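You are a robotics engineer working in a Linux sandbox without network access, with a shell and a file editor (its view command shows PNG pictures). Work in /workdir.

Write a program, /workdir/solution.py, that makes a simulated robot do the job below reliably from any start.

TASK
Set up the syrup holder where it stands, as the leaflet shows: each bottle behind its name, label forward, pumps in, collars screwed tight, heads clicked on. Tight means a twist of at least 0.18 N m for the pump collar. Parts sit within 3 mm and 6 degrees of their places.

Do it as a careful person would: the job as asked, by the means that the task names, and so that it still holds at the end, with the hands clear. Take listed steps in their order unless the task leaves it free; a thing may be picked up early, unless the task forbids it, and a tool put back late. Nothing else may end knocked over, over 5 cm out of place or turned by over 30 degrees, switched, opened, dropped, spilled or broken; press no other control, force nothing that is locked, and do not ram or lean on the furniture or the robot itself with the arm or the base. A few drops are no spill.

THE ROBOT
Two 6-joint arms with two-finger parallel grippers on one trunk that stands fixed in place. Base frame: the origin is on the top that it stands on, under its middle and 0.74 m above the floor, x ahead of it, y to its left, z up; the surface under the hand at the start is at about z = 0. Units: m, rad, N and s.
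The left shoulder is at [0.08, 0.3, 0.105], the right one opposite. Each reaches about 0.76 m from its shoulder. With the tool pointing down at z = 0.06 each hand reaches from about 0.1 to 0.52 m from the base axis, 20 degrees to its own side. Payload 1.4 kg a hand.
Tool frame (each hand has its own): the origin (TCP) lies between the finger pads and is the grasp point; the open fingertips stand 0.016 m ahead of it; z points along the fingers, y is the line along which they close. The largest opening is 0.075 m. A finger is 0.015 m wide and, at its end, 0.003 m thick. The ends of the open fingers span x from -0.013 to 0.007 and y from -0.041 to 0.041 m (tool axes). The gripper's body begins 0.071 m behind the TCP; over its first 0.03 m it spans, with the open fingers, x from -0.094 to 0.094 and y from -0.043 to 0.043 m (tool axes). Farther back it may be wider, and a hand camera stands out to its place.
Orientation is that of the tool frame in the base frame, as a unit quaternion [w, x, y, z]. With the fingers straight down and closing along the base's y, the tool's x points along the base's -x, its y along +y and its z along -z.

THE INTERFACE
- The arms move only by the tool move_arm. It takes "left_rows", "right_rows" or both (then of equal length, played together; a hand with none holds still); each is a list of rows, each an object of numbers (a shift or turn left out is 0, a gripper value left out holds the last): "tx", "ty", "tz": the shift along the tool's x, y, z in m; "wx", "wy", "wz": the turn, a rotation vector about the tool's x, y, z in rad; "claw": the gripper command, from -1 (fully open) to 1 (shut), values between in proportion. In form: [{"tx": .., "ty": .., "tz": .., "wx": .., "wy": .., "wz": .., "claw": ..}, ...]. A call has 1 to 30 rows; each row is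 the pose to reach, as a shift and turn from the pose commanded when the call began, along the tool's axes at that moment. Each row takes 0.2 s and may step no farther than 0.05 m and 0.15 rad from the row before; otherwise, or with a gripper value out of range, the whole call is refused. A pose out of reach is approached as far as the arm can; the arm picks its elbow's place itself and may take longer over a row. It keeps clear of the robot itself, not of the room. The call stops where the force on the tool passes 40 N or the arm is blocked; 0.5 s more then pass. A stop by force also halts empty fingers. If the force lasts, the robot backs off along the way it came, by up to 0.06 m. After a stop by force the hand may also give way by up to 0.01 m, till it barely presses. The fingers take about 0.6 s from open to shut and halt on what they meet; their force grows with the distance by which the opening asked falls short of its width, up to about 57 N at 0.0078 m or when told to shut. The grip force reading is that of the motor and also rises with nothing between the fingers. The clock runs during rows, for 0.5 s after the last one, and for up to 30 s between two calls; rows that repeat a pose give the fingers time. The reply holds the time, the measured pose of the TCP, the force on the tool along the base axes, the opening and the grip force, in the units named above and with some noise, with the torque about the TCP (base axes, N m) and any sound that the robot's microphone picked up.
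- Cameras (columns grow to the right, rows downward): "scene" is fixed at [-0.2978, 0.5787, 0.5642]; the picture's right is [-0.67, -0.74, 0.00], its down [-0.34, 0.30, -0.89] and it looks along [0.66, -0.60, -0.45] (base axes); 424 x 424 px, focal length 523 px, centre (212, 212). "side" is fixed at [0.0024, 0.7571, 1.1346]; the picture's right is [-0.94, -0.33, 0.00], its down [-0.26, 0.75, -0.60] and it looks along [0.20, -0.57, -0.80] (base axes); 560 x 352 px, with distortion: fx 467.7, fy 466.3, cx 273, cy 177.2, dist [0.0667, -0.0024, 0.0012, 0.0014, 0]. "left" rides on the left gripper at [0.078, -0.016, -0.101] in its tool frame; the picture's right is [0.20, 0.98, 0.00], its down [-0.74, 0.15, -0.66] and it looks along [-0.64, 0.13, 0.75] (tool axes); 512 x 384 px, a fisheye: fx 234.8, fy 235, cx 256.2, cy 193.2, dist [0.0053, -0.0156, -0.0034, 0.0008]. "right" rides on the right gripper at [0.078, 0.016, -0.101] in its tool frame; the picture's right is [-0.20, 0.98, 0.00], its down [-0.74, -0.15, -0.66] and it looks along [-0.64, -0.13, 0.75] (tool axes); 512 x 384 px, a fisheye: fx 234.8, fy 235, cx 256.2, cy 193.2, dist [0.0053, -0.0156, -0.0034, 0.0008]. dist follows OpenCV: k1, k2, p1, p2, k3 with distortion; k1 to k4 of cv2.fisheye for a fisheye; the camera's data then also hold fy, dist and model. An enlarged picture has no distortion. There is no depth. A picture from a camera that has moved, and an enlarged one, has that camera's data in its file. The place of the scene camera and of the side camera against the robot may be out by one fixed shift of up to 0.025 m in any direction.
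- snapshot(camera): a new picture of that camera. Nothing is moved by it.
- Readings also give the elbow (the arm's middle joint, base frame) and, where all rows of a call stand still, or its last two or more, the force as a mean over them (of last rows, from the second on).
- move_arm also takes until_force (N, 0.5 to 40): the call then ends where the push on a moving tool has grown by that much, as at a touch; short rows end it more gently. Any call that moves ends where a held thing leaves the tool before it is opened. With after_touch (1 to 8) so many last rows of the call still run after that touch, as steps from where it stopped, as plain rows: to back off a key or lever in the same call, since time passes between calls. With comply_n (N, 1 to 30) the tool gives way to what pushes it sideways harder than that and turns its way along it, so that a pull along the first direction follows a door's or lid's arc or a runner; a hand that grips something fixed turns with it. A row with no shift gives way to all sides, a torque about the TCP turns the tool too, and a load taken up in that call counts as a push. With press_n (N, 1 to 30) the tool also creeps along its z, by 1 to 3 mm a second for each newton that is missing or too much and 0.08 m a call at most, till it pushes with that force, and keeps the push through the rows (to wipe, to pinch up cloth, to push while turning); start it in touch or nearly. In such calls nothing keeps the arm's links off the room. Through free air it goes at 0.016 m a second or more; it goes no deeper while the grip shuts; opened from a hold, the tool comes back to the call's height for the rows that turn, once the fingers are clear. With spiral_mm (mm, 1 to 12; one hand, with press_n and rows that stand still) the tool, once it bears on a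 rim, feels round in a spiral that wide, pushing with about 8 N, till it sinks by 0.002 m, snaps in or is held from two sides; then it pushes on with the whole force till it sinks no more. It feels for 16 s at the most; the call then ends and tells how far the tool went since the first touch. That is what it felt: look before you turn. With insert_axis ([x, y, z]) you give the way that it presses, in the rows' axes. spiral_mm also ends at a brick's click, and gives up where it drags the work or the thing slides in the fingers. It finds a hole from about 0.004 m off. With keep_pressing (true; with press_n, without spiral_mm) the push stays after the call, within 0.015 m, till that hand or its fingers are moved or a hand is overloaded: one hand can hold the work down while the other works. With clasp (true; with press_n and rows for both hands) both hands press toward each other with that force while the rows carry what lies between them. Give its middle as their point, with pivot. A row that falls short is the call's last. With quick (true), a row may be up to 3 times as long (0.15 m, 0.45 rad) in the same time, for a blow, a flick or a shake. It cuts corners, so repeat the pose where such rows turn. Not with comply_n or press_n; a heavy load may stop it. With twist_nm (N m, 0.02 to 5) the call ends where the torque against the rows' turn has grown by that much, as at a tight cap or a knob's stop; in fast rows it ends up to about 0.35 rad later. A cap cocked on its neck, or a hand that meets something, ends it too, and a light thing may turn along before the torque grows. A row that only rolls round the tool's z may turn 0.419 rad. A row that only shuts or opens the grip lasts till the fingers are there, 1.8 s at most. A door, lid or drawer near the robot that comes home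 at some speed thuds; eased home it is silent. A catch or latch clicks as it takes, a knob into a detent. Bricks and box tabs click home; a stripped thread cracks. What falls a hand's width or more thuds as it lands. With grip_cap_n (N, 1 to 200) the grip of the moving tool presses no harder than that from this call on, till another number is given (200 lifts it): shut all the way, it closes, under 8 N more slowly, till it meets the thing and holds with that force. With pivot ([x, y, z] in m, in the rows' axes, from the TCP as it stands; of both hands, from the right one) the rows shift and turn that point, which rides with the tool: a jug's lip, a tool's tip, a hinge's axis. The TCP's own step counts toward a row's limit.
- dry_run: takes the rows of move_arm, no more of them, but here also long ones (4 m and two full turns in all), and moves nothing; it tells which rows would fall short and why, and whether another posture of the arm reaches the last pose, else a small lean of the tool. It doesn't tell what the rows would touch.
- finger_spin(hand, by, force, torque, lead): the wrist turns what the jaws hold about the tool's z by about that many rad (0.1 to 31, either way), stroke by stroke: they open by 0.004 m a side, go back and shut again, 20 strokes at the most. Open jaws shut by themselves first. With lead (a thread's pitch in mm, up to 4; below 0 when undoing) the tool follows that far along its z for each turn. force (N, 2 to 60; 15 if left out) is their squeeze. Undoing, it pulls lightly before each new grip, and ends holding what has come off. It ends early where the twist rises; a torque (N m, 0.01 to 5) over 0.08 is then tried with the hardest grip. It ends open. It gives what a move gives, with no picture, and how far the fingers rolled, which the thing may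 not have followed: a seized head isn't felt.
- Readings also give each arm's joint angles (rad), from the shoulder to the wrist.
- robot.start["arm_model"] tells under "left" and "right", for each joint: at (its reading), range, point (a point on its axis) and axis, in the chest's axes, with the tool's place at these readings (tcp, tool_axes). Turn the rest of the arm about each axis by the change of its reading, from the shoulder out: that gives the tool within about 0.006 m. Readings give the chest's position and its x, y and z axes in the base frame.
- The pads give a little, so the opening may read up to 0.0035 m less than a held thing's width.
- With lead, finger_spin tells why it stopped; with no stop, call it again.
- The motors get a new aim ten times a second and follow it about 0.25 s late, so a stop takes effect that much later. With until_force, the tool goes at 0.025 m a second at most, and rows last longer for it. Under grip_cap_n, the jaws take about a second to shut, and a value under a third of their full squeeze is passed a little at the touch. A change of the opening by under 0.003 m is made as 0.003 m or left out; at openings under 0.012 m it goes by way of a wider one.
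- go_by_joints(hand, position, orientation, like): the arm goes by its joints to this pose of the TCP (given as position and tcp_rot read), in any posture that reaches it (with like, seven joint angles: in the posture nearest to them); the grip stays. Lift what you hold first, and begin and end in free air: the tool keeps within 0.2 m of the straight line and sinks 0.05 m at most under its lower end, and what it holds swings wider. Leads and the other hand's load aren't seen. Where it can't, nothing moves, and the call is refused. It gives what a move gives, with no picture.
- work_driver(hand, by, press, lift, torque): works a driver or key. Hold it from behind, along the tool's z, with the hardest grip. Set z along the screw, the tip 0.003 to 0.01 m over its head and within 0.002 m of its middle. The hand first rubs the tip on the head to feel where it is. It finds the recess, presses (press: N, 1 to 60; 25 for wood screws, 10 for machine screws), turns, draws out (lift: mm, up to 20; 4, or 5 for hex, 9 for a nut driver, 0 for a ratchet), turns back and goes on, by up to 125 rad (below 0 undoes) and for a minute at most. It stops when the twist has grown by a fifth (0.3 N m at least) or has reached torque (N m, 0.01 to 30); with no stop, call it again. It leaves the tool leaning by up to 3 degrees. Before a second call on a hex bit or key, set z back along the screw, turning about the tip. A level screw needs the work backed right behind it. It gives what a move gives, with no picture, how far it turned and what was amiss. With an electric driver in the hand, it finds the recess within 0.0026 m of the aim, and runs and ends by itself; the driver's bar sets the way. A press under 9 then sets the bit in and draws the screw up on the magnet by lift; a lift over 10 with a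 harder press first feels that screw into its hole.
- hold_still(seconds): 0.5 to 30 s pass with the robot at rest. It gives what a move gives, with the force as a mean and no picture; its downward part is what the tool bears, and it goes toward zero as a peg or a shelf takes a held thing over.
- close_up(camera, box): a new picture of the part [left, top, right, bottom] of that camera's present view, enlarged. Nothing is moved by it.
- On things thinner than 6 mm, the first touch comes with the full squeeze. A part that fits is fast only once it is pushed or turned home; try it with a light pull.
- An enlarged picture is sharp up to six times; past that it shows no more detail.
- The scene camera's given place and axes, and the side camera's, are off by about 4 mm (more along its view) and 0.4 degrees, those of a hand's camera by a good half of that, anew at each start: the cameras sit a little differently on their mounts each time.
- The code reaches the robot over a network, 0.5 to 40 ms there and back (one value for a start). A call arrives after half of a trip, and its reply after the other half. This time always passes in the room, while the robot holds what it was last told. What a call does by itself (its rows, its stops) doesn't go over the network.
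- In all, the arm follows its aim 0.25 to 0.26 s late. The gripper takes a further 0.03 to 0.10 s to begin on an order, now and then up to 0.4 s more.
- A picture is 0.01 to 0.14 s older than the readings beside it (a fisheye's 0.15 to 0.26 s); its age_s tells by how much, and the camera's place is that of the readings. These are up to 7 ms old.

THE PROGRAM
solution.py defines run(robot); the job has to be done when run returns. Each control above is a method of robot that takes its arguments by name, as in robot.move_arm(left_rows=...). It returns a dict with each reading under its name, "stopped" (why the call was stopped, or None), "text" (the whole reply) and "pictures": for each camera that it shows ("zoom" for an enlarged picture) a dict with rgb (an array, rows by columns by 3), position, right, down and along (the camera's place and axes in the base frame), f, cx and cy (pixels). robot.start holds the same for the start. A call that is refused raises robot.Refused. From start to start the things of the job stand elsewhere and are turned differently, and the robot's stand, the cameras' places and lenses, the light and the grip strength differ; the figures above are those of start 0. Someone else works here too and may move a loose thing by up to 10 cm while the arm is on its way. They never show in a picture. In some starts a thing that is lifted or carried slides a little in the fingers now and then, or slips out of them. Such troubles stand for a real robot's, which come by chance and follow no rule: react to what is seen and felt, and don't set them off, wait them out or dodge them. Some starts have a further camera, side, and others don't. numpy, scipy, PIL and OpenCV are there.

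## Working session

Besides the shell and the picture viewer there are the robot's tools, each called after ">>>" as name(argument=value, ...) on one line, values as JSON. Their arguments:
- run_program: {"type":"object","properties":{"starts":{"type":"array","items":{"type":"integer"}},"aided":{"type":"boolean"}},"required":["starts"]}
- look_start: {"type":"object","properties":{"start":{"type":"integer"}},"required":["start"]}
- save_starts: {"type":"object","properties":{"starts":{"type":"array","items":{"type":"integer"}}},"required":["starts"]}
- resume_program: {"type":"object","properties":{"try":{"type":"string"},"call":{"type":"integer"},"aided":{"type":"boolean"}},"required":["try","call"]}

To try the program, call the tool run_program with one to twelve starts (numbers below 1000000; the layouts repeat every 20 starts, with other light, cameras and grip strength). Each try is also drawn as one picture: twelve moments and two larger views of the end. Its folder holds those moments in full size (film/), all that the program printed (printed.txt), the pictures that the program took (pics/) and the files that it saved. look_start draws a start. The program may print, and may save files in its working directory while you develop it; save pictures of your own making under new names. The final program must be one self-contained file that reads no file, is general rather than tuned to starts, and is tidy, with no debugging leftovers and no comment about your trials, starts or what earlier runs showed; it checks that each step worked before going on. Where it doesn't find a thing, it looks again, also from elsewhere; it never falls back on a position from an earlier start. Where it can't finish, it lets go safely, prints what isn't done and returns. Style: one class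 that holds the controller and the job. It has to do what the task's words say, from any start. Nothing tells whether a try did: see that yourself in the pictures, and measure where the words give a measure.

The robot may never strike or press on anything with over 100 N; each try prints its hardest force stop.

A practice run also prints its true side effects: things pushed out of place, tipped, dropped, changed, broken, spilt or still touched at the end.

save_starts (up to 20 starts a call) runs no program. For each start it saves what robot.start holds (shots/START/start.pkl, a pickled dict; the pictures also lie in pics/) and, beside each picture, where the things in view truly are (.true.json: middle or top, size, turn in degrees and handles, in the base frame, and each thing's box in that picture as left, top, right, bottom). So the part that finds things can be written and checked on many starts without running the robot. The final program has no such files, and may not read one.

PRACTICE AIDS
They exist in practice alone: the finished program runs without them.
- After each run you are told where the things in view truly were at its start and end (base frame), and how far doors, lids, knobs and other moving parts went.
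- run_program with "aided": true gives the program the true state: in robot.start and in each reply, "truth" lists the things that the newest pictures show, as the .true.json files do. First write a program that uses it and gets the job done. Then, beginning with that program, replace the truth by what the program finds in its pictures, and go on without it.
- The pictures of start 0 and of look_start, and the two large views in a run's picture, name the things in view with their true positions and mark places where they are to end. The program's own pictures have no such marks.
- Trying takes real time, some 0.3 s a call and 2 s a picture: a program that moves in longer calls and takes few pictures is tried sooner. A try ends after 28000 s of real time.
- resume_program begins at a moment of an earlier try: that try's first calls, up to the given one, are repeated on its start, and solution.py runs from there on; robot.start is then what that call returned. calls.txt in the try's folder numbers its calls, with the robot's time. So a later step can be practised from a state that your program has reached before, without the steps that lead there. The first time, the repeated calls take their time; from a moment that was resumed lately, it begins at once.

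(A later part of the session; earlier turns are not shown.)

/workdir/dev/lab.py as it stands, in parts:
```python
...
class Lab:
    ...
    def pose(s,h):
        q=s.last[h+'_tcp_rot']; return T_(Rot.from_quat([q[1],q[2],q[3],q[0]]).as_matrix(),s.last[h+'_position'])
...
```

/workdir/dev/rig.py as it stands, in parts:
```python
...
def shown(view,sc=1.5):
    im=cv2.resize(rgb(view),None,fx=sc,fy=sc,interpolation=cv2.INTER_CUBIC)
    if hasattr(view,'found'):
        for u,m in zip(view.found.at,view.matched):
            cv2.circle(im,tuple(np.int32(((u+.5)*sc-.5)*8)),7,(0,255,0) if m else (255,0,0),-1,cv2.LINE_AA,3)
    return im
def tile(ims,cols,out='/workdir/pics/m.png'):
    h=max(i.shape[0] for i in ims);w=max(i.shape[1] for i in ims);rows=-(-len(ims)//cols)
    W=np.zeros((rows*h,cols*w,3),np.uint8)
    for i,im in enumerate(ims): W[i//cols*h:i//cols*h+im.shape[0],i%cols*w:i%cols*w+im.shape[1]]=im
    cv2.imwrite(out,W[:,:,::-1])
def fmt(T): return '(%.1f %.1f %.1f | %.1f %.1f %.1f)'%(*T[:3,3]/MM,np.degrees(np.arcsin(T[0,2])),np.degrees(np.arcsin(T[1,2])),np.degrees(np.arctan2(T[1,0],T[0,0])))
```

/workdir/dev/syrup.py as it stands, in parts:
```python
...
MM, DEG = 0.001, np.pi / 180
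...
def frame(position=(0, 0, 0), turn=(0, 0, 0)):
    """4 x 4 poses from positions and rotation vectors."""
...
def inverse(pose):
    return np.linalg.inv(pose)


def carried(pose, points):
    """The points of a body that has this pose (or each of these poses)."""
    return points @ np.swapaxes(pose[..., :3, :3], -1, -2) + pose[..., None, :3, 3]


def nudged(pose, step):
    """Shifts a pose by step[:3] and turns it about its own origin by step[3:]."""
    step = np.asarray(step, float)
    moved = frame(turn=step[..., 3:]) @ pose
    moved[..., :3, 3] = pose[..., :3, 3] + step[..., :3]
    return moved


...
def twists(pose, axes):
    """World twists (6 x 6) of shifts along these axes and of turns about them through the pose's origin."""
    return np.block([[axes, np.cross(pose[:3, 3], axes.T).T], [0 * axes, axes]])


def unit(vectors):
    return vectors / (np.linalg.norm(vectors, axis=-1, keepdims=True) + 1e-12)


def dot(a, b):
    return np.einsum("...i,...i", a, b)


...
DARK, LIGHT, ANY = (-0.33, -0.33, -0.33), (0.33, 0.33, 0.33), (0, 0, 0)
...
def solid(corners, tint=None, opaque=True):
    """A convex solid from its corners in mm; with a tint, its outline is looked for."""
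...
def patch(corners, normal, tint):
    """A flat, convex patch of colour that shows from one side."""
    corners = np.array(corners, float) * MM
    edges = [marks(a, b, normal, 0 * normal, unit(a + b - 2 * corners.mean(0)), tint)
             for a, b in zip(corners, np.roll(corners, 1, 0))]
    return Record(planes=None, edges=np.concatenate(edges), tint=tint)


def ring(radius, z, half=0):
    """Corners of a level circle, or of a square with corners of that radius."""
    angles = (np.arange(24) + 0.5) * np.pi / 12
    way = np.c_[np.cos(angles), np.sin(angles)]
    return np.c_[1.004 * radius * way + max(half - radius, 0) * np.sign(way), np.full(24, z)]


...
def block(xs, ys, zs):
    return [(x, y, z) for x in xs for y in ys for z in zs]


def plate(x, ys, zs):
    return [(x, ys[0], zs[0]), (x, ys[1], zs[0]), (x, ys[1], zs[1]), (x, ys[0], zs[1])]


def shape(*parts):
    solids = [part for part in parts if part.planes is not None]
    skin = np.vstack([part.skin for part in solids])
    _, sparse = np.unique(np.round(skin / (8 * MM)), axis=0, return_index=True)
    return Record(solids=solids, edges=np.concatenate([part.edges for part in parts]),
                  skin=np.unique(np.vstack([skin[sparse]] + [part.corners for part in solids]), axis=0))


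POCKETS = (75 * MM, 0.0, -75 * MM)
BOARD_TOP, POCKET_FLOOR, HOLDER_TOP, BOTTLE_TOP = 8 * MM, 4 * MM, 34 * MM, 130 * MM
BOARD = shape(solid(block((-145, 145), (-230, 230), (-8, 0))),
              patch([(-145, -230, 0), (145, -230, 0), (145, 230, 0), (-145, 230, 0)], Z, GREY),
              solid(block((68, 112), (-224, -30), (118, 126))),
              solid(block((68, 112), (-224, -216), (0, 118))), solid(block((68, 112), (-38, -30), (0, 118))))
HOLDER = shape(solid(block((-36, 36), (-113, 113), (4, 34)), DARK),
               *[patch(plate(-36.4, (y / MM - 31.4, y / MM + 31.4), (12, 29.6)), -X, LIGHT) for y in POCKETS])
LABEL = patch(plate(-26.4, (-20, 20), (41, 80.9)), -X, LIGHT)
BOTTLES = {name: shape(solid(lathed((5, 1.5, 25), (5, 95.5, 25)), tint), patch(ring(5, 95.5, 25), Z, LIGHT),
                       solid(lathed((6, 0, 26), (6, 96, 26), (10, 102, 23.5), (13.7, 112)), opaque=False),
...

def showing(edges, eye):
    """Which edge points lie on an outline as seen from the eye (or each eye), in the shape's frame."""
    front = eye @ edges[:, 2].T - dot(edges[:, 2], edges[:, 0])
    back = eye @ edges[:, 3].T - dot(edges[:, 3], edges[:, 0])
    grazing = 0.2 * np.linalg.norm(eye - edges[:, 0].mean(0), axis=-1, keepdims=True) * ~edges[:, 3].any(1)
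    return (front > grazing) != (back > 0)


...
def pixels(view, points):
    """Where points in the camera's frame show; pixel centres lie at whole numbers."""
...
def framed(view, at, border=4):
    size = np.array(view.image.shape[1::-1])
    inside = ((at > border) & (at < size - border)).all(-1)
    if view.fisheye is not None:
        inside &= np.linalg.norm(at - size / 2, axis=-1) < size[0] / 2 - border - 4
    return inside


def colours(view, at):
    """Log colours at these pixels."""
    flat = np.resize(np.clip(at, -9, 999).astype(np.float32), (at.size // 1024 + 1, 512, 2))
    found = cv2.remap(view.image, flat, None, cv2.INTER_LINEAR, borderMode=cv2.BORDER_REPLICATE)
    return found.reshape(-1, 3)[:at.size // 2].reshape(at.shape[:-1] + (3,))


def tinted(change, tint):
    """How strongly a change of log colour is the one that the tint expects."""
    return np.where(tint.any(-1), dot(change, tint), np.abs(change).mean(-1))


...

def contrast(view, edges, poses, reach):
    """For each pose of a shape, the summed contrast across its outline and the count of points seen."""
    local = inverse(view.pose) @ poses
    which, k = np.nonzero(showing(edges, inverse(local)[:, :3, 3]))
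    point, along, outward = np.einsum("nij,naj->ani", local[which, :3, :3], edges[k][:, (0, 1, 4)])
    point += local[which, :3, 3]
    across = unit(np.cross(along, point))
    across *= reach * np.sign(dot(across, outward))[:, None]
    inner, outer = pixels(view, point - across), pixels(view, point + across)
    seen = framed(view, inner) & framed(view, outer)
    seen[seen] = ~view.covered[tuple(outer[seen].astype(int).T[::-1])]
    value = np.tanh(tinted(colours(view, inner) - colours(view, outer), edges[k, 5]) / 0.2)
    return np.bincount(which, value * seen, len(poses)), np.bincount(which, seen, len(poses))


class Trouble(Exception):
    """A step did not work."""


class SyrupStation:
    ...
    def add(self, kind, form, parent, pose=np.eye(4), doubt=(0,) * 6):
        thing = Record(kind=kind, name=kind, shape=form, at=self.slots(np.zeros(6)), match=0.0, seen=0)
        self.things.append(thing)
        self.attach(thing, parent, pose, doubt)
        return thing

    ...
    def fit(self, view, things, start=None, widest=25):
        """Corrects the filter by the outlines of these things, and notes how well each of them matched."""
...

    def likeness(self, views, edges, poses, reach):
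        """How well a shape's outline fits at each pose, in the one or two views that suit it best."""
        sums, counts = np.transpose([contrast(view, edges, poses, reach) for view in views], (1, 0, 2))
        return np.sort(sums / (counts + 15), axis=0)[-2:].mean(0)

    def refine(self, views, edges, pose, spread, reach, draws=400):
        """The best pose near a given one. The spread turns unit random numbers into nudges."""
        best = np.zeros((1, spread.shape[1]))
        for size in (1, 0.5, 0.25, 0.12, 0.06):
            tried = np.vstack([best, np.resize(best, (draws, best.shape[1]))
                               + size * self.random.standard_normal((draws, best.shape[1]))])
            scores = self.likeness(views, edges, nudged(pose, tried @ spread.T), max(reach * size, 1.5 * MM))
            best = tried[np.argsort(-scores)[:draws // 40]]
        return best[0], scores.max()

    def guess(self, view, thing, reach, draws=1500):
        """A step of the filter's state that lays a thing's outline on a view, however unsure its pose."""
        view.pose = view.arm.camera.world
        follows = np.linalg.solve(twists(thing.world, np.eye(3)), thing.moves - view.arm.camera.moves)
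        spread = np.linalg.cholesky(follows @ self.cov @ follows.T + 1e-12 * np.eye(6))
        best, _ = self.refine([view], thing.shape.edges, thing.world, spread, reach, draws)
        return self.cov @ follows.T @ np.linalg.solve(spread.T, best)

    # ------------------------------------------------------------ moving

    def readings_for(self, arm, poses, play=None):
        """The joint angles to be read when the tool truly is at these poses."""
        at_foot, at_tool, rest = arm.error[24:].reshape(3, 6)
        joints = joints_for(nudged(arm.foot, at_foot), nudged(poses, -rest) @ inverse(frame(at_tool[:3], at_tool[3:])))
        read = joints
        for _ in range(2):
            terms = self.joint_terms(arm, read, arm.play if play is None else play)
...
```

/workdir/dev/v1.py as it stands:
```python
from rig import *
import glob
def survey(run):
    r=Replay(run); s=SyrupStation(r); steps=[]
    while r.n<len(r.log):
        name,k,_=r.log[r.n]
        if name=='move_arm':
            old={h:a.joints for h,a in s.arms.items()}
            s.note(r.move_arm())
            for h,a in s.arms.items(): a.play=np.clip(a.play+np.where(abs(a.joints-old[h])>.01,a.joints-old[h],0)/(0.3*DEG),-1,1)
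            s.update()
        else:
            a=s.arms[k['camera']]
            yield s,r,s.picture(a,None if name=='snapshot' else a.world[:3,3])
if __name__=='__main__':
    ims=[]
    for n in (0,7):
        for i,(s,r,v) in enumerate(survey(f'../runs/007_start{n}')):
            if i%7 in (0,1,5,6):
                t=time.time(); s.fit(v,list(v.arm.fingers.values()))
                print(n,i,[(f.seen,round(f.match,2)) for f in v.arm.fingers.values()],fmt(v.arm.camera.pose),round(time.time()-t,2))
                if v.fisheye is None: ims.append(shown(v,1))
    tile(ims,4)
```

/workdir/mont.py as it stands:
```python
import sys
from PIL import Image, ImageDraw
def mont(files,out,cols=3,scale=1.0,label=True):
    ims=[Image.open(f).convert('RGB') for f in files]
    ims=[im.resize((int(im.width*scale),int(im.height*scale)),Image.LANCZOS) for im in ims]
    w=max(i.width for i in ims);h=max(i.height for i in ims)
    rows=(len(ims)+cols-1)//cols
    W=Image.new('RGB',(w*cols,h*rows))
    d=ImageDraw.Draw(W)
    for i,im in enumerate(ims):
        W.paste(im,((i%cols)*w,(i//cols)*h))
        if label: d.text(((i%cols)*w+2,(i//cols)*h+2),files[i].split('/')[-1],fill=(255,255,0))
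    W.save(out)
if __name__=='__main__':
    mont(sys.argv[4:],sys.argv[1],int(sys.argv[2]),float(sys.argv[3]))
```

```bash
cd /workdir; sed -n 320,352p dev/syrup.py; python3 mont.py pics/m.png 3 1 runs/008_start20/pics/{004_left,007_left,009_left,013_left,014_right,017_right,019_right,023_right,010_zoom}.png
```

```text
    def __init__(self, robot):
        self.robot = robot
        self.random = np.random.default_rng(0)
        self.cov = np.zeros((0, 0))
        self.things, self.arms = [], {}
        start = robot.start
        for hand in OTHER:
            points = np.array(start["arm_model"][hand]["point"]) + start["chest position"]
            self.arms[hand] = Record(hand=hand, foot=frame((*points[0, :2], points[1, 2])), joints=USUAL_JOINTS,
                                     play=np.zeros(6), load=0.0, error=0 * ARM_DOUBT, at=self.slots(ARM_DOUBT),
                                     parent=None, held=None, fingers={})
        self.note(start)
        for hand, arm in self.arms.items():
            picture = start["pictures"][hand]
            axes = Rotation.from_matrix(np.transpose([picture[key] for key in ("right", "down", "along")]))
            mount = inverse(arm.read) @ frame(picture["position"], axes.as_rotvec())
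            arm.camera = self.add("camera", CAMERA, arm, mount, (2.5, 2.5, 2.5, 0.25, 0.25, 0.25))
            arm.fingers = {side: self.add("finger", FINGERS[side], arm) for side in FINGERS}
            arm.parts = [arm.camera, self.add("palm", PALM, arm), self.add("stalk", STALK, arm), *arm.fingers.values()]
        self.update()

    # ------------------------------------------------------------ the filter

    def slots(self, doubt):
        size = len(self.cov)
        self.cov = np.pad(self.cov, (0, len(doubt)))
        self.cov[size:, size:] = np.diag(doubt ** 2)
        return slice(size, len(self.cov))

    def add(self, kind, form, parent, pose=np.eye(4), doubt=(0,) * 6):
        thing = Record(kind=kind, name=kind, shape=form, at=self.slots(np.zeros(6)), match=0.0, seen=0)
        self.things.append(thing)
```

View /workdir/pics/m.png

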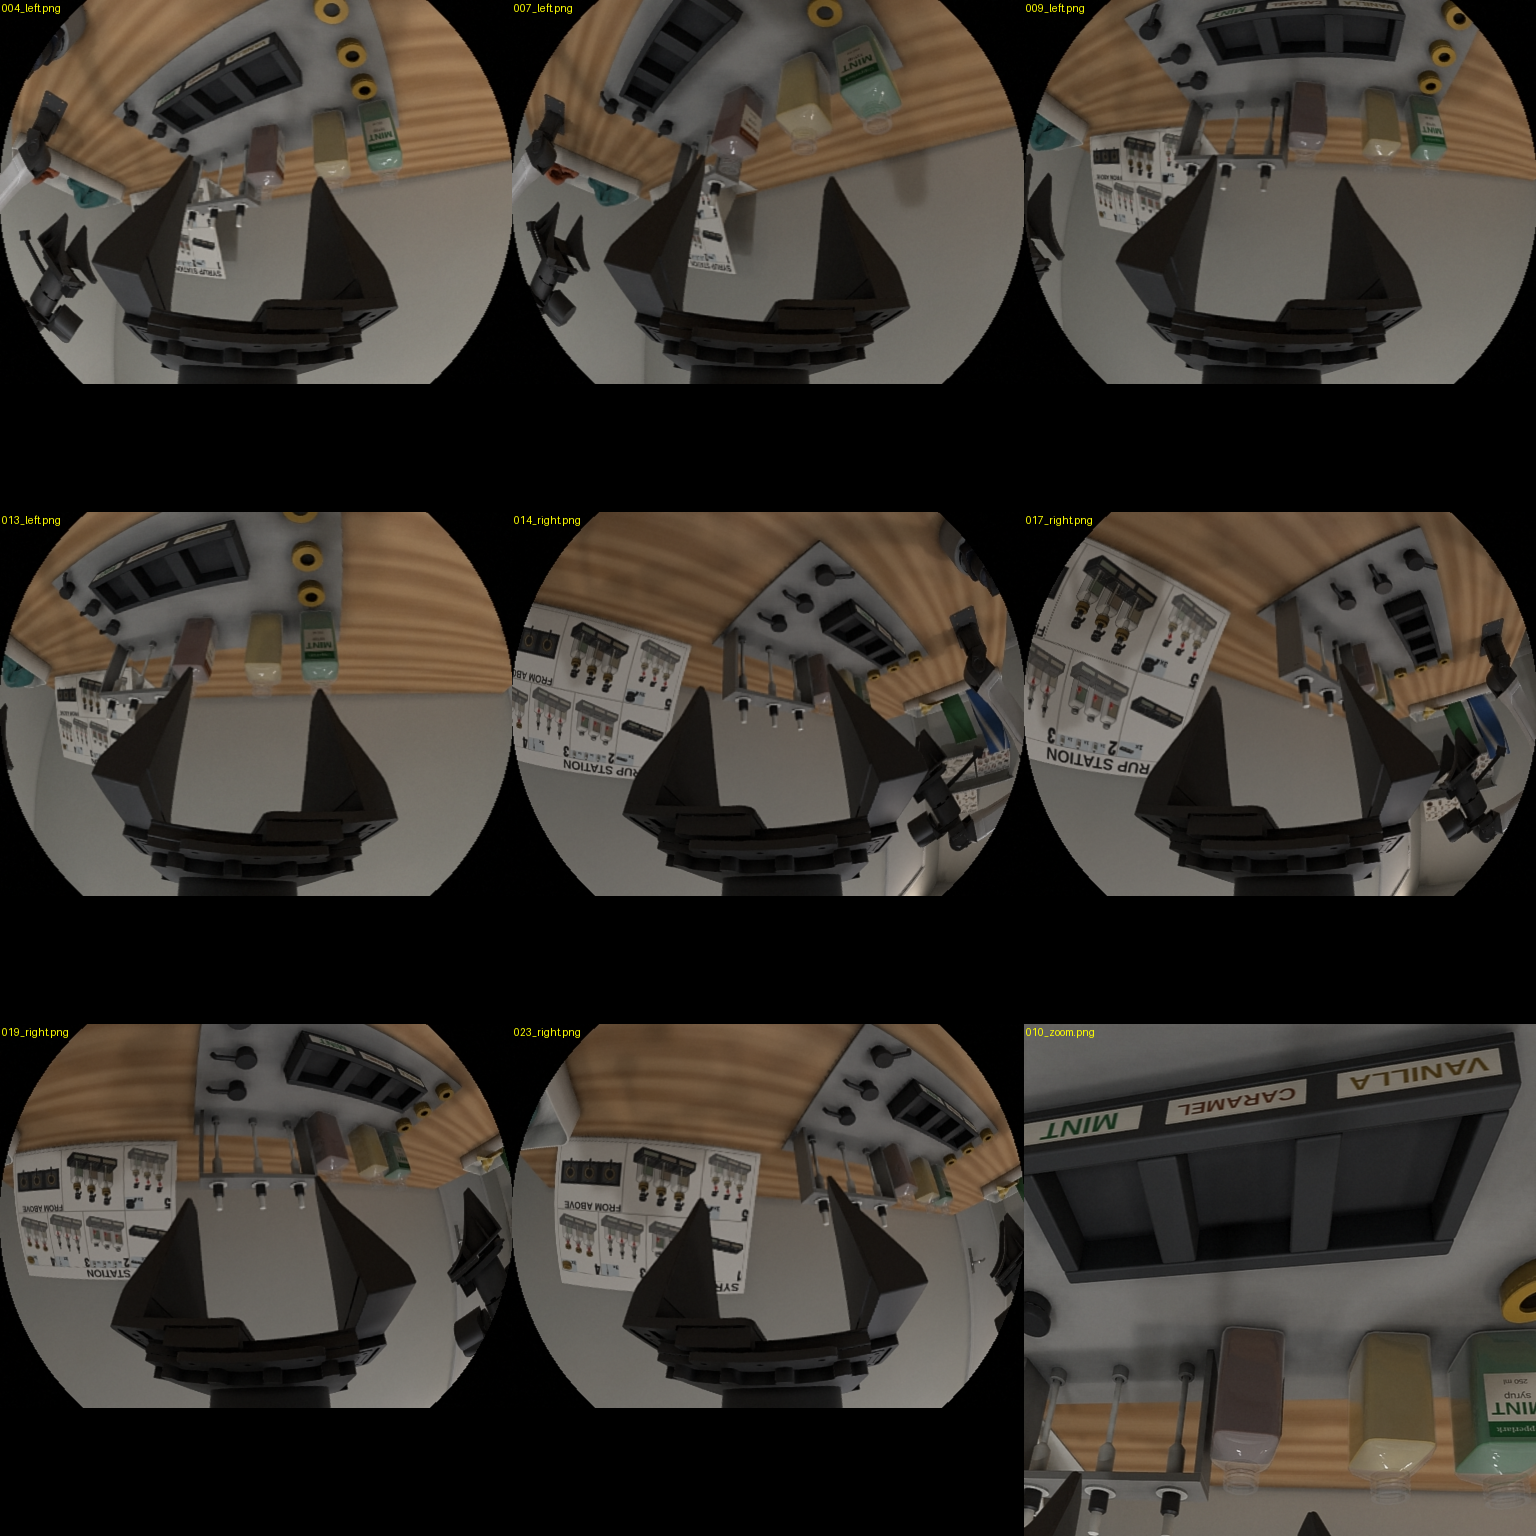

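```bash
cd /workdir/dev; python3 - <<'E'
import re
s=open('syrup.py').read()
old=s[s.index('def contrast('):s.index('class Trouble')]
new='''def contrast(view, edges, poses, reach):
    """For each pose of a shape, the mean contrast across its outline; what is out of sight counts as none."""
    local = inverse(view.pose) @ poses
    which, k = np.nonzero(showing(edges, inverse(local)[:, :3, 3]))
    turned = (local[:, :3, :3] @ edges[:, (0, 1, 4)].reshape(-1, 3).T).reshape(len(poses), 3, -1, 3)
    point, along, outward = np.moveaxis(turned[which, :, k], -1, 0)
    point = point + local[which, :3, 3]
    across = unit(np.cross(along, point))
    across *= reach * np.sign(dot(across, outward))[:, None]
    inner, outer = pixels(view, point - across), pixels(view, point + across)
    seen = framed(view, inner) & framed(view, outer)
    seen[seen] = ~view.covered[tuple(outer[seen].astype(int).T[::-1])]
    value = np.tanh(tinted(colours(view, inner) - colours(view, outer), edges[k, 5]) / 0.2) - 0.15
    return np.bincount(which, value * seen, len(poses)) / (np.bincount(which, None, len(poses)) + 3)


'''
s=s.replace(old,new)
old=s[s.index('    def likeness('):s.index('    def refine(')]
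new='''    def likeness(self, views, edges, poses, reach, points=60):
        """How well a shape's outline fits at each pose, summed over the views."""
        share = showing(edges, carried(inverse(poses[0]), views[0].pose[None, :3, 3])[0]).sum() / points
        edges = edges[np.random.default_rng(0).random(len(edges)) * share < 1]
        return sum(contrast(view, edges, poses, reach) for view in views)

'''
s=s.replace(old,new)
s=s.replace('BOARD = shape(solid(block((-145, 145), (-230, 230), (-8, 0))),','BOARD = shape(solid(block((-145, 145), (-230, 230), (-8, 0)), opaque=False),')
open('syrup.py','w').write(s)
E
cat > v3.py <<'E'
from v1 import *
def truth(r,name): return [t for t in r.start['truth'] if name in t['name']]
def base(run,verbose=True):
    views=[]
    for i,(s,r,v) in enumerate(survey(run)):
        t=time.time()
        if i==0:
            s.board=s.add('board',BOARD,None,frame((.33,0,BOARD_TOP)),(50,70,1,.1,.1,8))
            s.holder=s.add('holder',HOLDER,s.board,frame((-.05,0,0)),(30,30,.3,.1,.1,5))
        fingers=list(v.arm.fingers.values())
        s.fit(v,fingers)
        if i%6==1: continue
        if i%6==0:
            st=s.guess(v,s.holder,0.02,2000); s.fit(v,[s.holder],st,widest=8)
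        if v.fisheye is not None:
            st=s.guess(v,s.board,0.015,600); s.fit(v,[s.board,s.holder],st,widest=8)
        else: s.fit(v,[s.holder])
        if verbose: print(i,fmt(s.board.world),s.board.seen,round(s.board.match,2),fmt(s.holder.pose),s.holder.seen,round(s.holder.match,2),round(time.time()-t,1))
        views.append(v)
    return s,r,views
if __name__=='__main__':
    ims=[]
    for run in sorted(glob.glob('../runs/008_*')):
        s,r,views=base(run,run.endswith('20'))
        print(run[-7:],truth(r,'board')[0]['centre'],fmt(s.board.world),fmt(s.holder.pose),[round(v.matched.mean(),2).item() for v in views])
        if run[-2:] in ('29',): ims+=[shown(v,1) for v in views]
    tile(ims,4)
E
python3 v3.py
```

```text
0 (366.7 98.5 8.1 | 0.0 0.0 -0.9) 101 0.54 (-71.4 -3.6 0.0 | 0.0 0.0 -0.6) 190 0.82 1.4
2 (349.9 106.1 8.0 | 0.0 0.0 -0.1) 81 0.49 (-71.5 -4.1 0.0 | 0.0 -0.0 -0.6) 60 0.83 0.3
3 (347.7 110.1 8.0 | 0.0 0.0 1.0) 79 0.68 (-71.4 -3.1 -0.1 | 0.1 -0.0 -0.7) 150 0.58 0.5
4 (342.1 104.0 8.0 | 0.0 0.1 0.4) 79 0.68 (-71.2 -2.3 0.1 | -0.0 -0.1 -0.3) 167 0.98 0.3
5 (343.0 98.6 8.0 | 0.0 0.1 1.1) 95 0.75 (-70.6 -2.3 0.1 | 0.0 -0.1 -0.3) 190 0.93 0.4
6 (340.0 98.4 8.0 | 0.0 0.1 0.4) 104 0.84 (-70.9 -1.9 0.2 | 0.1 -0.0 -0.3) 190 0.78 1.1
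8 (340.1 98.7 8.0 | 0.0 0.1 0.5) 102 0.84 (-70.8 -1.8 0.1 | 0.1 0.0 -0.3) 82 0.95 0.3
9 (339.6 100.0 8.0 | 0.0 0.0 0.4) 97 0.57 (-70.8 -1.6 0.1 | 0.1 0.1 -0.3) 190 0.87 0.3
10 (339.3 100.9 8.0 | 0.0 0.0 0.5) 97 0.57 (-70.7 -1.8 0.1 | 0.1 0.1 -0.4) 173 0.72 0.2
11 (338.9 101.2 8.0 | 0.1 0.0 0.5) 113 0.73 (-70.8 -1.6 0.2 | 0.1 0.1 -0.4) 82 0.72 0.3
start20 [0.335, 0.1, 0.067] (338.9 101.2 8.0 | 0.1 0.0 0.5) (-70.8 -1.6 0.2 | 0.1 0.1 -0.4) [0.72, 0.64, 0.62, 0.98, 0.87, 0.8, 0.89, 0.77, 0.72, 0.72]
start21 [0.335, 0.05, 0.067] (335.5 54.2 8.1 | 0.0 -0.0 -0.1) (-70.9 -0.6 -0.0 | 0.1 0.0 -0.1) [0.76, 0.74, 0.92, 1.0, 0.76, 0.68, 0.83, 0.82, 0.95, 0.69]
start24 [0.335, 0.0, 0.067] (333.2 6.0 7.9 | 0.0 0.0 1.6) (-70.3 0.0 -0.2 | 0.0 0.0 -0.1) [0.87, 0.77, 0.94, 1.0, 0.88, 0.86, 0.83, 0.91, 1.0, 0.78]
start27 [0.335, 0.0, 0.067] (343.8 -10.8 8.0 | 0.1 0.0 -1.7) (-70.5 -1.0 0.1 | 0.0 0.1 -0.2) [0.72, 0.71, 0.61, 0.55, 0.74, 0.8, 0.83, 0.9, 0.95, 0.77]
start28 [0.335, 0.0, 0.067] (344.1 -1.7 7.9 | 0.0 0.0 -0.3) (-70.5 -0.2 -0.2 | 0.0 -0.0 -0.1) [0.82, 0.8, 0.9, 1.0, 0.81, 0.78, 0.84, 0.9, 0.95, 0.74]
start29 [0.285, 0.05, 0.067] (267.7 11.9 8.2 | 0.0 -0.0 -0.5) (-70.0 36.1 -0.1 | 0.0 0.0 0.6) [0.68, 0.68, 0.54, 0.57, 0.5, 0.54, 0.71, 0.51, 0.66, 0.67]
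start34 [0.335, 0.0, 0.067] (326.3 1.9 7.8 | 0.0 0.0 0.0) (-70.4 0.2 -0.0 | 0.1 -0.1 0.0) [0.82, 0.8, 0.91, 0.99, 0.82, 0.72, 0.78, 0.6, 0.57, 0.72]
start37 [0.335, 0.0, 0.067] (348.6 -3.9 8.0 | 0.0 0.0 -0.3) (-70.3 -1.0 0.2 | 0.0 0.1 -0.1) [0.77, 0.62, 0.61, 0.42, 0.68, 0.82, 0.81, 0.88, 1.0, 0.77]
```

View /workdir/pics/m.png

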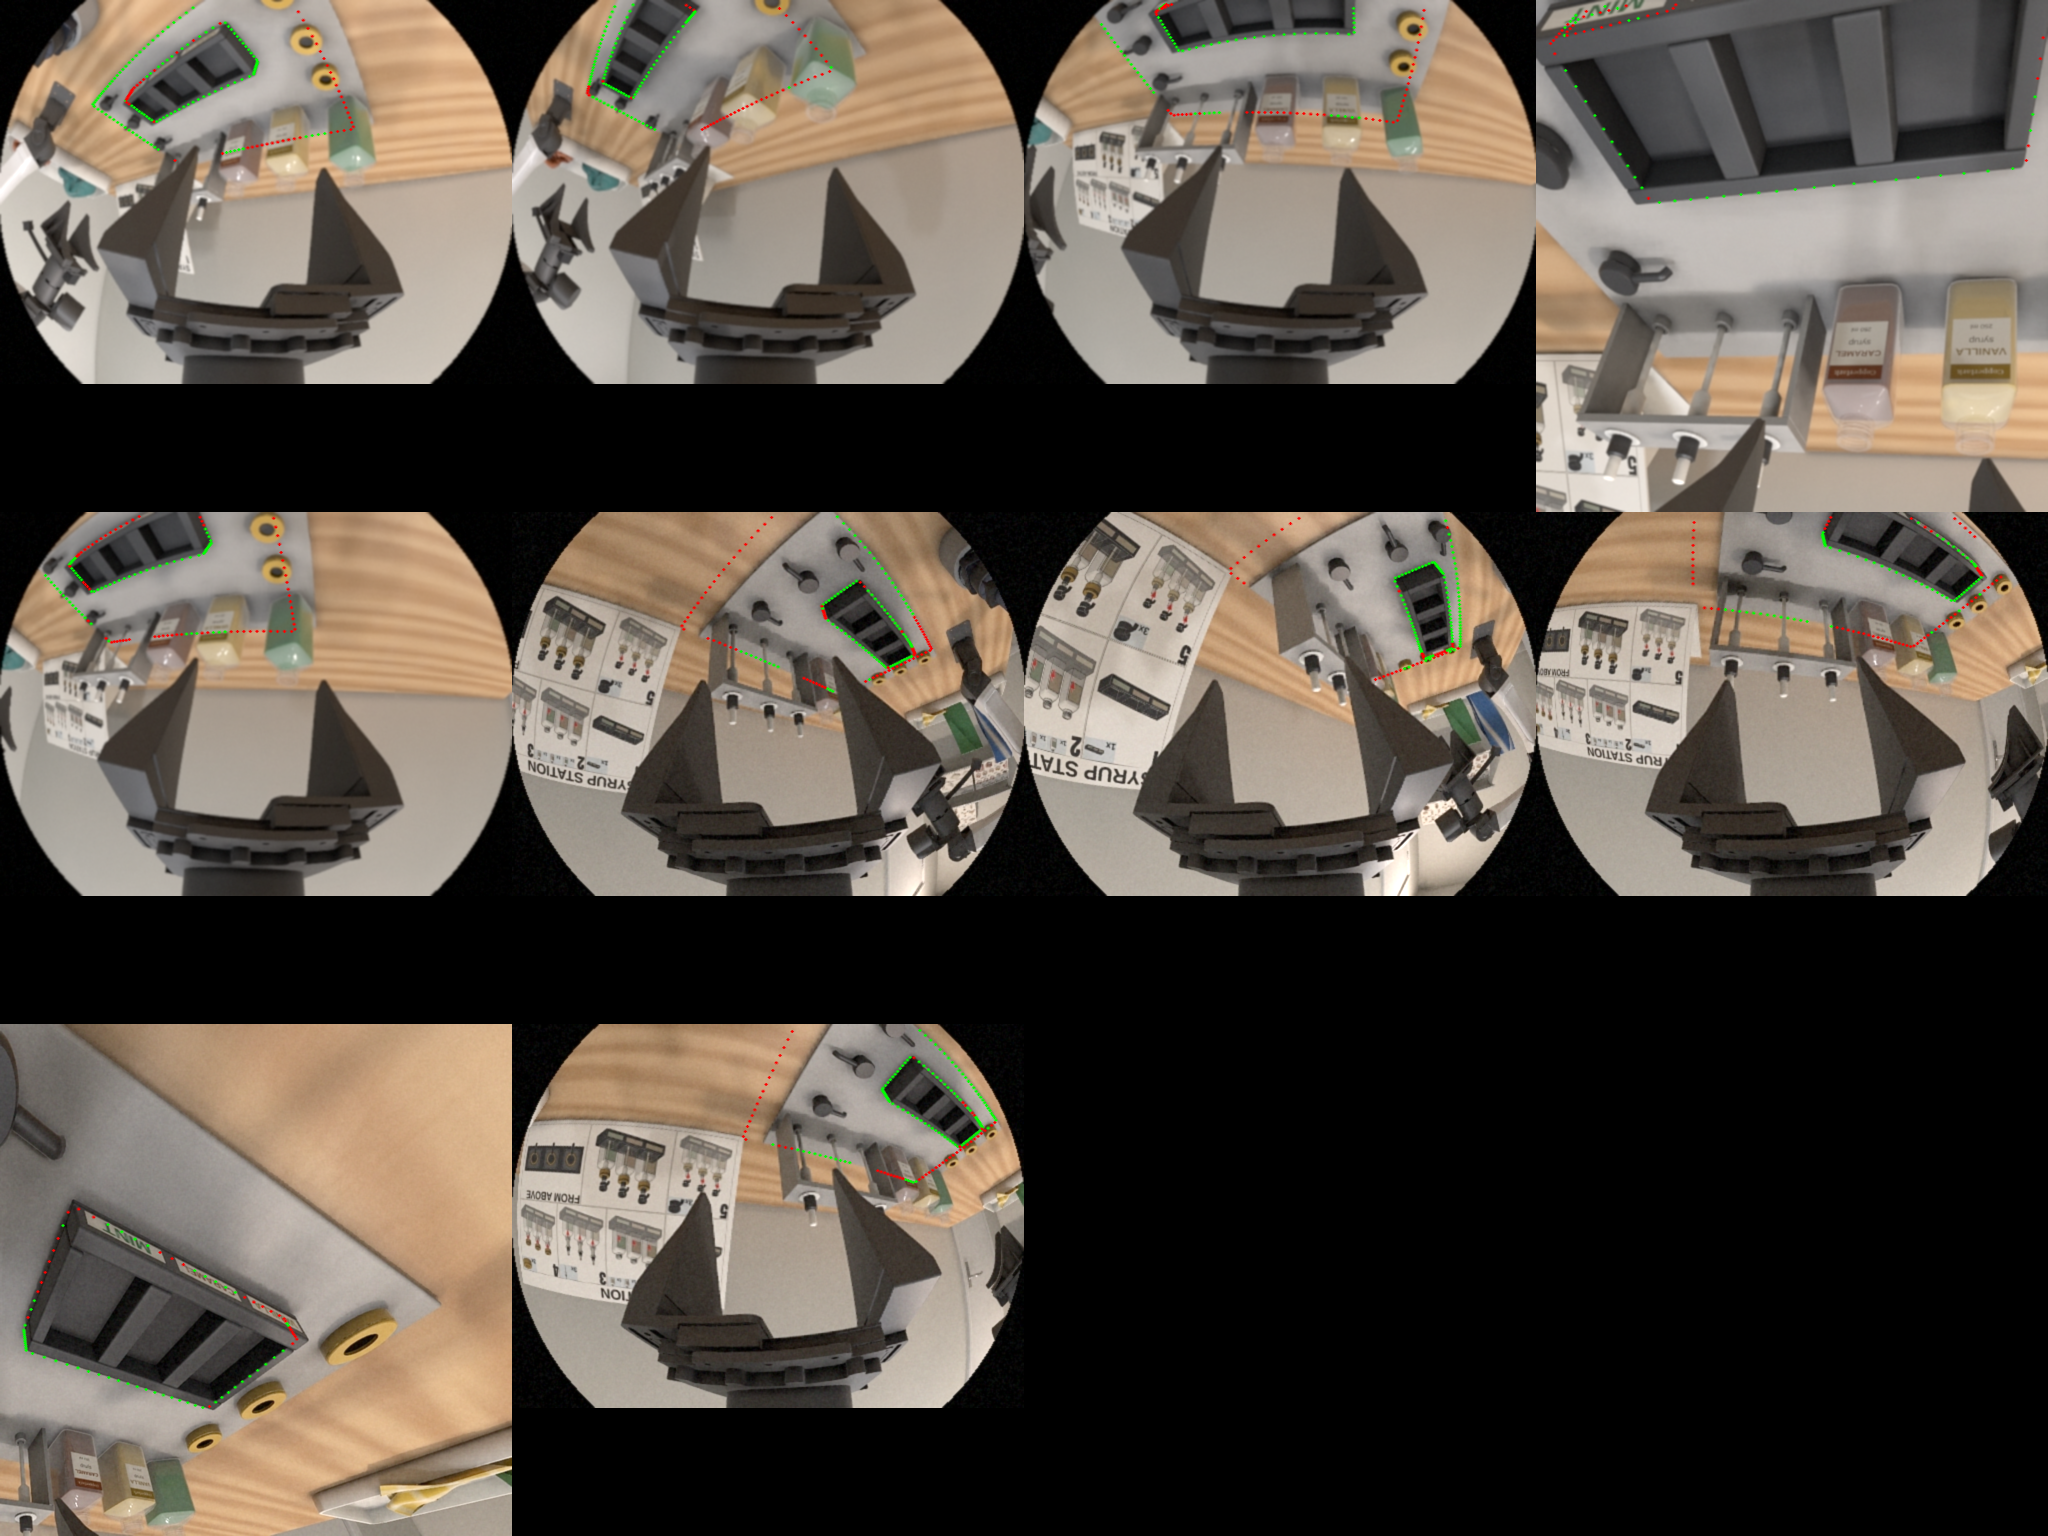

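```bash
cd /workdir/dev; cat > v3.py <<'E'
from v1 import *
def truth(r,name): return [t for t in r.start['truth'] if name in t['name']]
def base(run,verbose=True):
    views=[]
    for i,(s,r,v) in enumerate(survey(run)):
        t=time.time()
        if i==0:
            s.board=s.add('board',BOARD,None,frame((.33,0,BOARD_TOP)),(50,70,1,.1,.1,8))
            s.holder=s.add('holder',HOLDER,s.board,frame((-.05,0,0)),(30,30,.3,.1,.1,5))
        fingers=list(v.arm.fingers.values())
        s.fit(v,fingers)
        if i%6==1: continue
        st=s.guess(v,s.holder,0.02 if i%6==0 else 0.008,2000 if i%6==0 else 500); s.fit(v,[s.holder],st,widest=8)
        if verbose: print(i,fmt(s.holder.world),s.holder.seen,round(s.holder.match,2),round(time.time()-t,1))
        v.rel=inverse(s.holder.world)@v.pose
        views.append(v)
    return s,r,views
if __name__=='__main__':
    ims=[]
    for run in sorted(glob.glob('../runs/008_*')):
        s,r,views=base(run,run.endswith('20'))
        print(run[-7:],truth(r,'holder')[0]['centre'],fmt(s.holder.world),[round(v.matched.mean(),2).item() for v in views])
        ims+=[shown(v,1) for v in views if v.matched.mean()<.72]
    tile(ims[:8],4)
E
python3 v3.py
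```

```text
0 (297.6 101.7 8.2 | 0.0 0.0 -2.7) 190 0.85 1.1
2 (277.2 101.0 8.0 | 0.1 0.0 -3.1) 68 0.88 0.3
3 (284.2 97.7 8.1 | 0.1 0.0 -1.4) 131 0.75 0.3
4 (286.4 101.4 8.1 | 0.1 0.0 -0.9) 167 0.54 0.4
5 (281.6 107.7 8.1 | 0.1 0.0 0.5) 190 0.83 0.3
6 (276.7 104.6 8.1 | 0.1 0.0 -0.7) 190 0.79 1.1
8 (277.0 105.6 8.1 | 0.1 0.0 -0.6) 82 0.96 0.4
9 (277.3 105.6 8.1 | 0.1 0.0 -0.5) 190 0.89 0.4
10 (277.8 105.5 8.0 | 0.1 0.0 -0.4) 173 0.97 0.3
11 (278.4 106.9 8.0 | 0.1 0.0 -0.3) 82 0.79 0.3
start20 [0.265, 0.1, 0.025] (278.4 106.9 8.0 | 0.1 0.0 -0.3) [0.85, 0.88, 0.75, 0.54, 0.83, 0.79, 0.96, 0.89, 0.97, 0.79]
start21 [0.265, 0.05, 0.025] (274.8 52.2 7.9 | 0.1 0.0 0.0) [0.86, 0.84, 0.29, 0.38, 0.78, 0.74, 0.95, 0.91, 0.95, 0.69]
start24 [0.265, 0.0, 0.025] (265.7 2.6 7.8 | 0.0 0.0 1.2) [0.88, 0.95, 0.99, 1.0, 0.79, 0.91, 0.98, 0.99, 1.0, 0.83]
start27 [0.265, 0.0, 0.025] (280.0 -5.7 7.9 | 0.1 -0.0 -2.5) [0.83, 0.87, 0.82, 0.65, 0.21, 0.85, 0.94, 0.99, 0.95, 0.75]
start28 [0.265, 0.0, 0.025] (276.2 -1.3 8.0 | 0.0 0.0 -0.5) [0.86, 0.94, 0.98, 1.0, 0.8, 0.81, 0.98, 0.99, 0.95, 0.76]
start29 [0.215, 0.05, 0.025] (199.2 51.1 7.7 | -0.0 -0.1 0.7) [0.77, 0.97, 0.79, 0.64, 0.79, 0.83, 0.95, 0.76, 0.65, 0.89]
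start34 [0.265, 0.0, 0.025] (254.2 -2.5 7.6 | 0.0 0.0 -0.3) [0.84, 0.95, 0.99, 1.0, 0.81, 0.87, 0.94, 0.99, 0.95, 0.79]
start37 [0.265, 0.0, 0.025] (283.9 -2.7 8.3 | 0.1 0.0 -0.3) [0.85, 0.89, 0.87, 0.61, 0.72, 0.83, 0.96, 0.98, 1.0, 0.78]
```

```bash
cd /workdir; python3 -c "
import cv2
im=cv2.imread('pics/m.png'); cv2.imwrite('pics/m.png',cv2.resize(im,None,fx=.8,fy=.8,interpolation=cv2.INTER_AREA))"
```

```text
(no output)
```

View /workdir/pics/m.png

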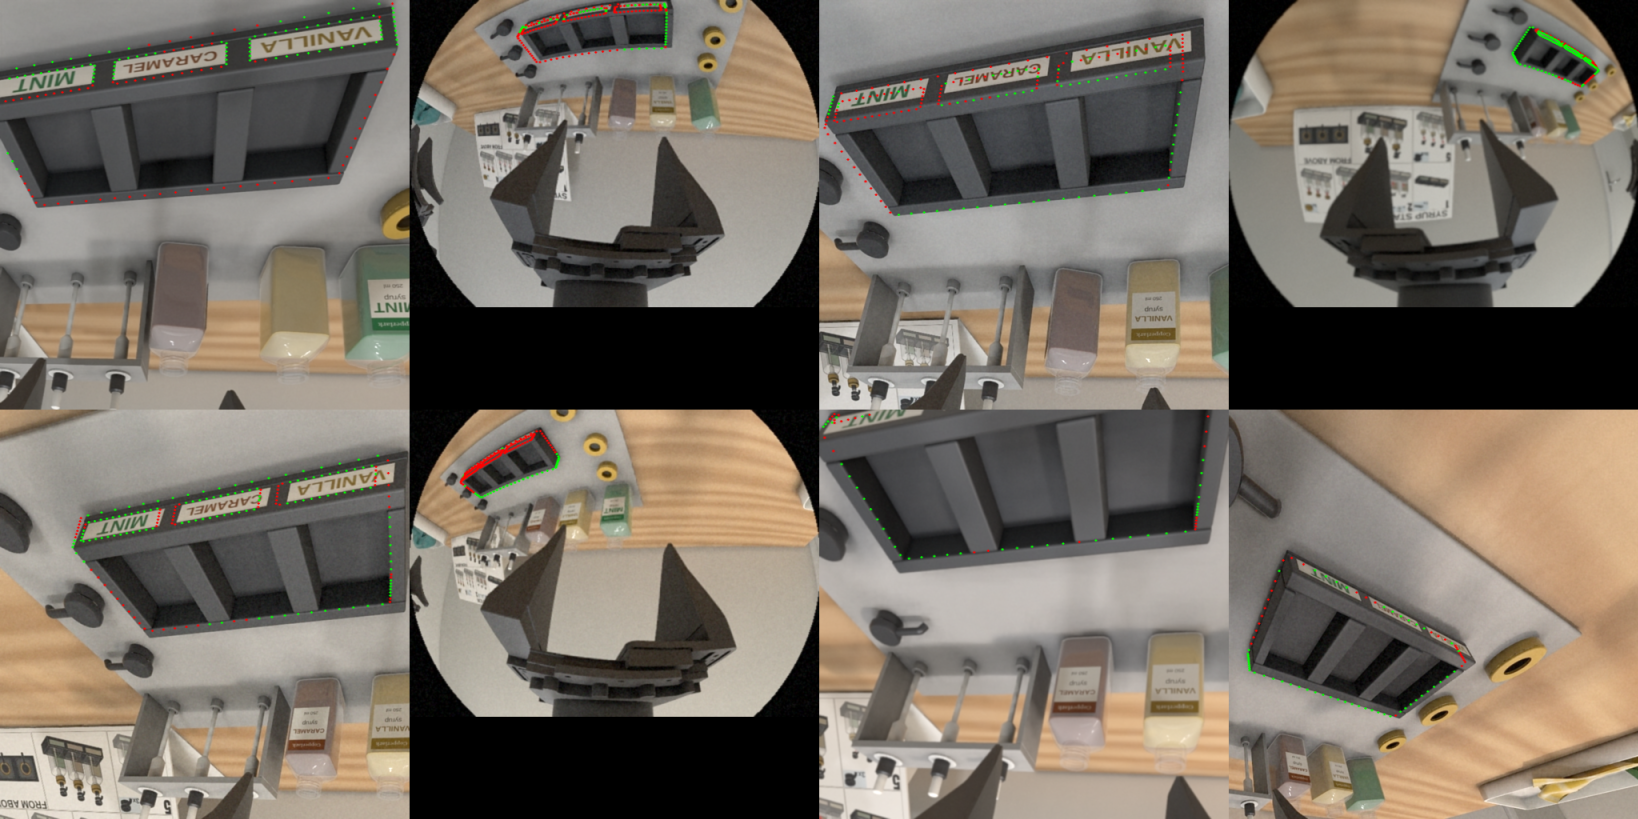

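```bash
cd /workdir/dev; python3 - <<'E'
s=open('syrup.py').read()
old=s[s.index('HOLDER = shape('):s.index('LABEL = ')]
new='''HOLDER = shape(solid(block((-36, 36), (-113, 113), (4, 34)), DARK),
               *[patch(ring(0, 34.4, 27.5)[::6] + (0, y / MM, 0), Z, DARK) for y in POCKETS],
               *[patch(plate(-36.4, (y / MM - 31.4, y / MM + 31.4), (12, 29.6)), -X, LIGHT) for y in POCKETS])
'''
s=s.replace(old,new)
s=s.replace("edges[k, 5]) / 0.2) - 0.15","edges[k, 5]) / 0.4) - 0.05")
old=s[s.index('    def refine('):s.index('    # ------------------------------------------------------------ moving')]
new='''    def refine(self, views, edges, pose, spread, reach, draws=300):
        """The best pose near a given one. The spread turns unit random numbers into nudges."""
        best, scatter = np.zeros((1, spread.shape[1])), 1.3 * np.eye(spread.shape[1])
        for stage in range(7):
            count = draws * (3 if stage == 0 else 1)
            tried = np.vstack([best, np.resize(best, (count, len(scatter)))
                               + self.random.standard_normal((count, len(scatter))) @ scatter.T])
            scores = self.likeness(views, edges, nudged(pose, tried @ spread.T), max(reach * 0.62 ** stage, 1.5 * MM))
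            best = tried[np.argsort(0.004 * dot(tried, tried) - scores)[:draws // 12]]
            scatter = np.linalg.cholesky(0.5 * np.cov(best.T) + 0.1 * scatter @ scatter.T)
        return best[0], scores.max()

    def guess(self, view, things, draws=300):
        """A step of the filter's state that lays the things' outlines on a view, however unsure the first one is."""
        view.pose, first = view.arm.camera.world, things[0]
        follows = np.linalg.solve(twists(first.world, np.eye(3)), first.moves - view.arm.camera.moves)
        spread = np.linalg.cholesky(follows @ self.cov @ follows.T + 1e-12 * np.eye(6))
        edges = np.concatenate([moved(thing.shape.edges, inverse(first.world) @ thing.world) for thing in things])
        reach = np.clip(np.linalg.norm(spread[:3]), 4 * MM, 20 * MM)
        best, _ = self.refine([view], edges, first.world, spread, reach, draws)
        return self.cov @ follows.T @ np.linalg.solve(spread.T, best)

'''
s=s.replace(old,new)
s=s.replace('''def showing(edges, eye):''','''def moved(edges, pose):
    return np.hstack([carried(pose, edges[:, :1]), edges[:, 1:5] @ pose[:3, :3].T, edges[:, 5:]])


def showing(edges, eye):''')
s=s.replace("def likeness(self, views, edges, poses, reach, points=60):","def likeness(self, views, edges, poses, reach, points=100):")
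open('syrup.py','w').write(s)
s=open('v3.py').read()
s=s.replace("s.guess(v,s.holder,0.02 if i%6==0 else 0.008,2000 if i%6==0 else 500)","s.guess(v,[s.holder],900 if i%6==0 else 300)").replace("v.matched.mean()<.72","v.matched.mean()<.6")
s=s.replace("tile(ims[:8],4)","if ims: tile(ims[:6],3)")
open('v3.py','w').write(s)
E
python3 v3.py
```

```text
0 (268.2 95.7 8.0 | -0.0 0.0 -1.2) 190 0.97 1.1
2 (251.8 92.9 7.8 | 0.0 0.0 -3.3) 60 0.97 0.3
3 (261.2 93.7 7.8 | 0.0 0.0 -1.5) 136 1.0 0.4
4 (261.2 95.0 7.8 | 0.0 0.0 -1.3) 168 1.0 0.3
5 (260.0 94.5 7.8 | 0.0 0.0 -1.3) 190 0.95 0.3
6 (265.1 101.0 7.8 | 0.0 0.0 -0.2) 190 0.83 0.9
8 (267.1 103.3 7.9 | 0.0 0.0 0.3) 82 0.96 0.3
9 (267.6 104.3 7.9 | 0.0 0.0 0.4) 190 0.9 0.4
10 (268.7 104.8 7.8 | 0.0 0.0 0.6) 173 0.97 0.3
11 (269.2 106.3 7.8 | 0.0 0.0 0.7) 82 0.76 0.4
start20 [0.265, 0.1, 0.025] (269.2 106.3 7.8 | 0.0 0.0 0.7) [0.97, 0.97, 1.0, 1.0, 0.95, 0.83, 0.96, 0.9, 0.97, 0.76]
start21 [0.265, 0.05, 0.025] (268.0 56.2 7.7 | 0.0 0.0 1.0) [0.94, 0.95, 1.0, 1.0, 0.89, 0.75, 0.95, 0.91, 0.95, 0.69]
start24 [0.265, 0.0, 0.025] (266.4 1.6 8.0 | 0.0 0.0 1.2) [0.88, 0.95, 0.99, 1.0, 0.79, 0.84, 0.99, 0.99, 1.0, 0.83]
start27 [0.265, 0.0, 0.025] (269.1 -3.4 7.9 | 0.0 0.0 -0.6) [0.86, 0.96, 0.98, 1.0, 0.82, 0.85, 0.94, 0.99, 0.95, 0.77]
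start28 [0.265, 0.0, 0.025] (275.4 -2.5 7.9 | 0.0 0.0 -0.5) [0.86, 0.94, 0.98, 1.0, 0.78, 0.82, 0.93, 0.98, 0.95, 0.78]
start29 [0.215, 0.05, 0.025] (208.6 48.2 7.7 | 0.0 -0.0 -0.3) [0.77, 0.97, 0.91, 0.98, 0.72, 0.85, 0.95, 0.76, 0.66, 0.89]
start34 [0.265, 0.0, 0.025] (254.0 -2.2 7.6 | 0.0 0.0 -0.5) [0.85, 0.95, 0.99, 1.0, 0.81, 0.84, 0.94, 0.99, 0.95, 0.78]
start37 [0.265, 0.0, 0.025] (274.6 2.8 7.8 | 0.0 0.0 0.9) [0.87, 0.95, 0.99, 0.99, 0.78, 0.85, 0.95, 0.98, 1.0, 0.78]
```

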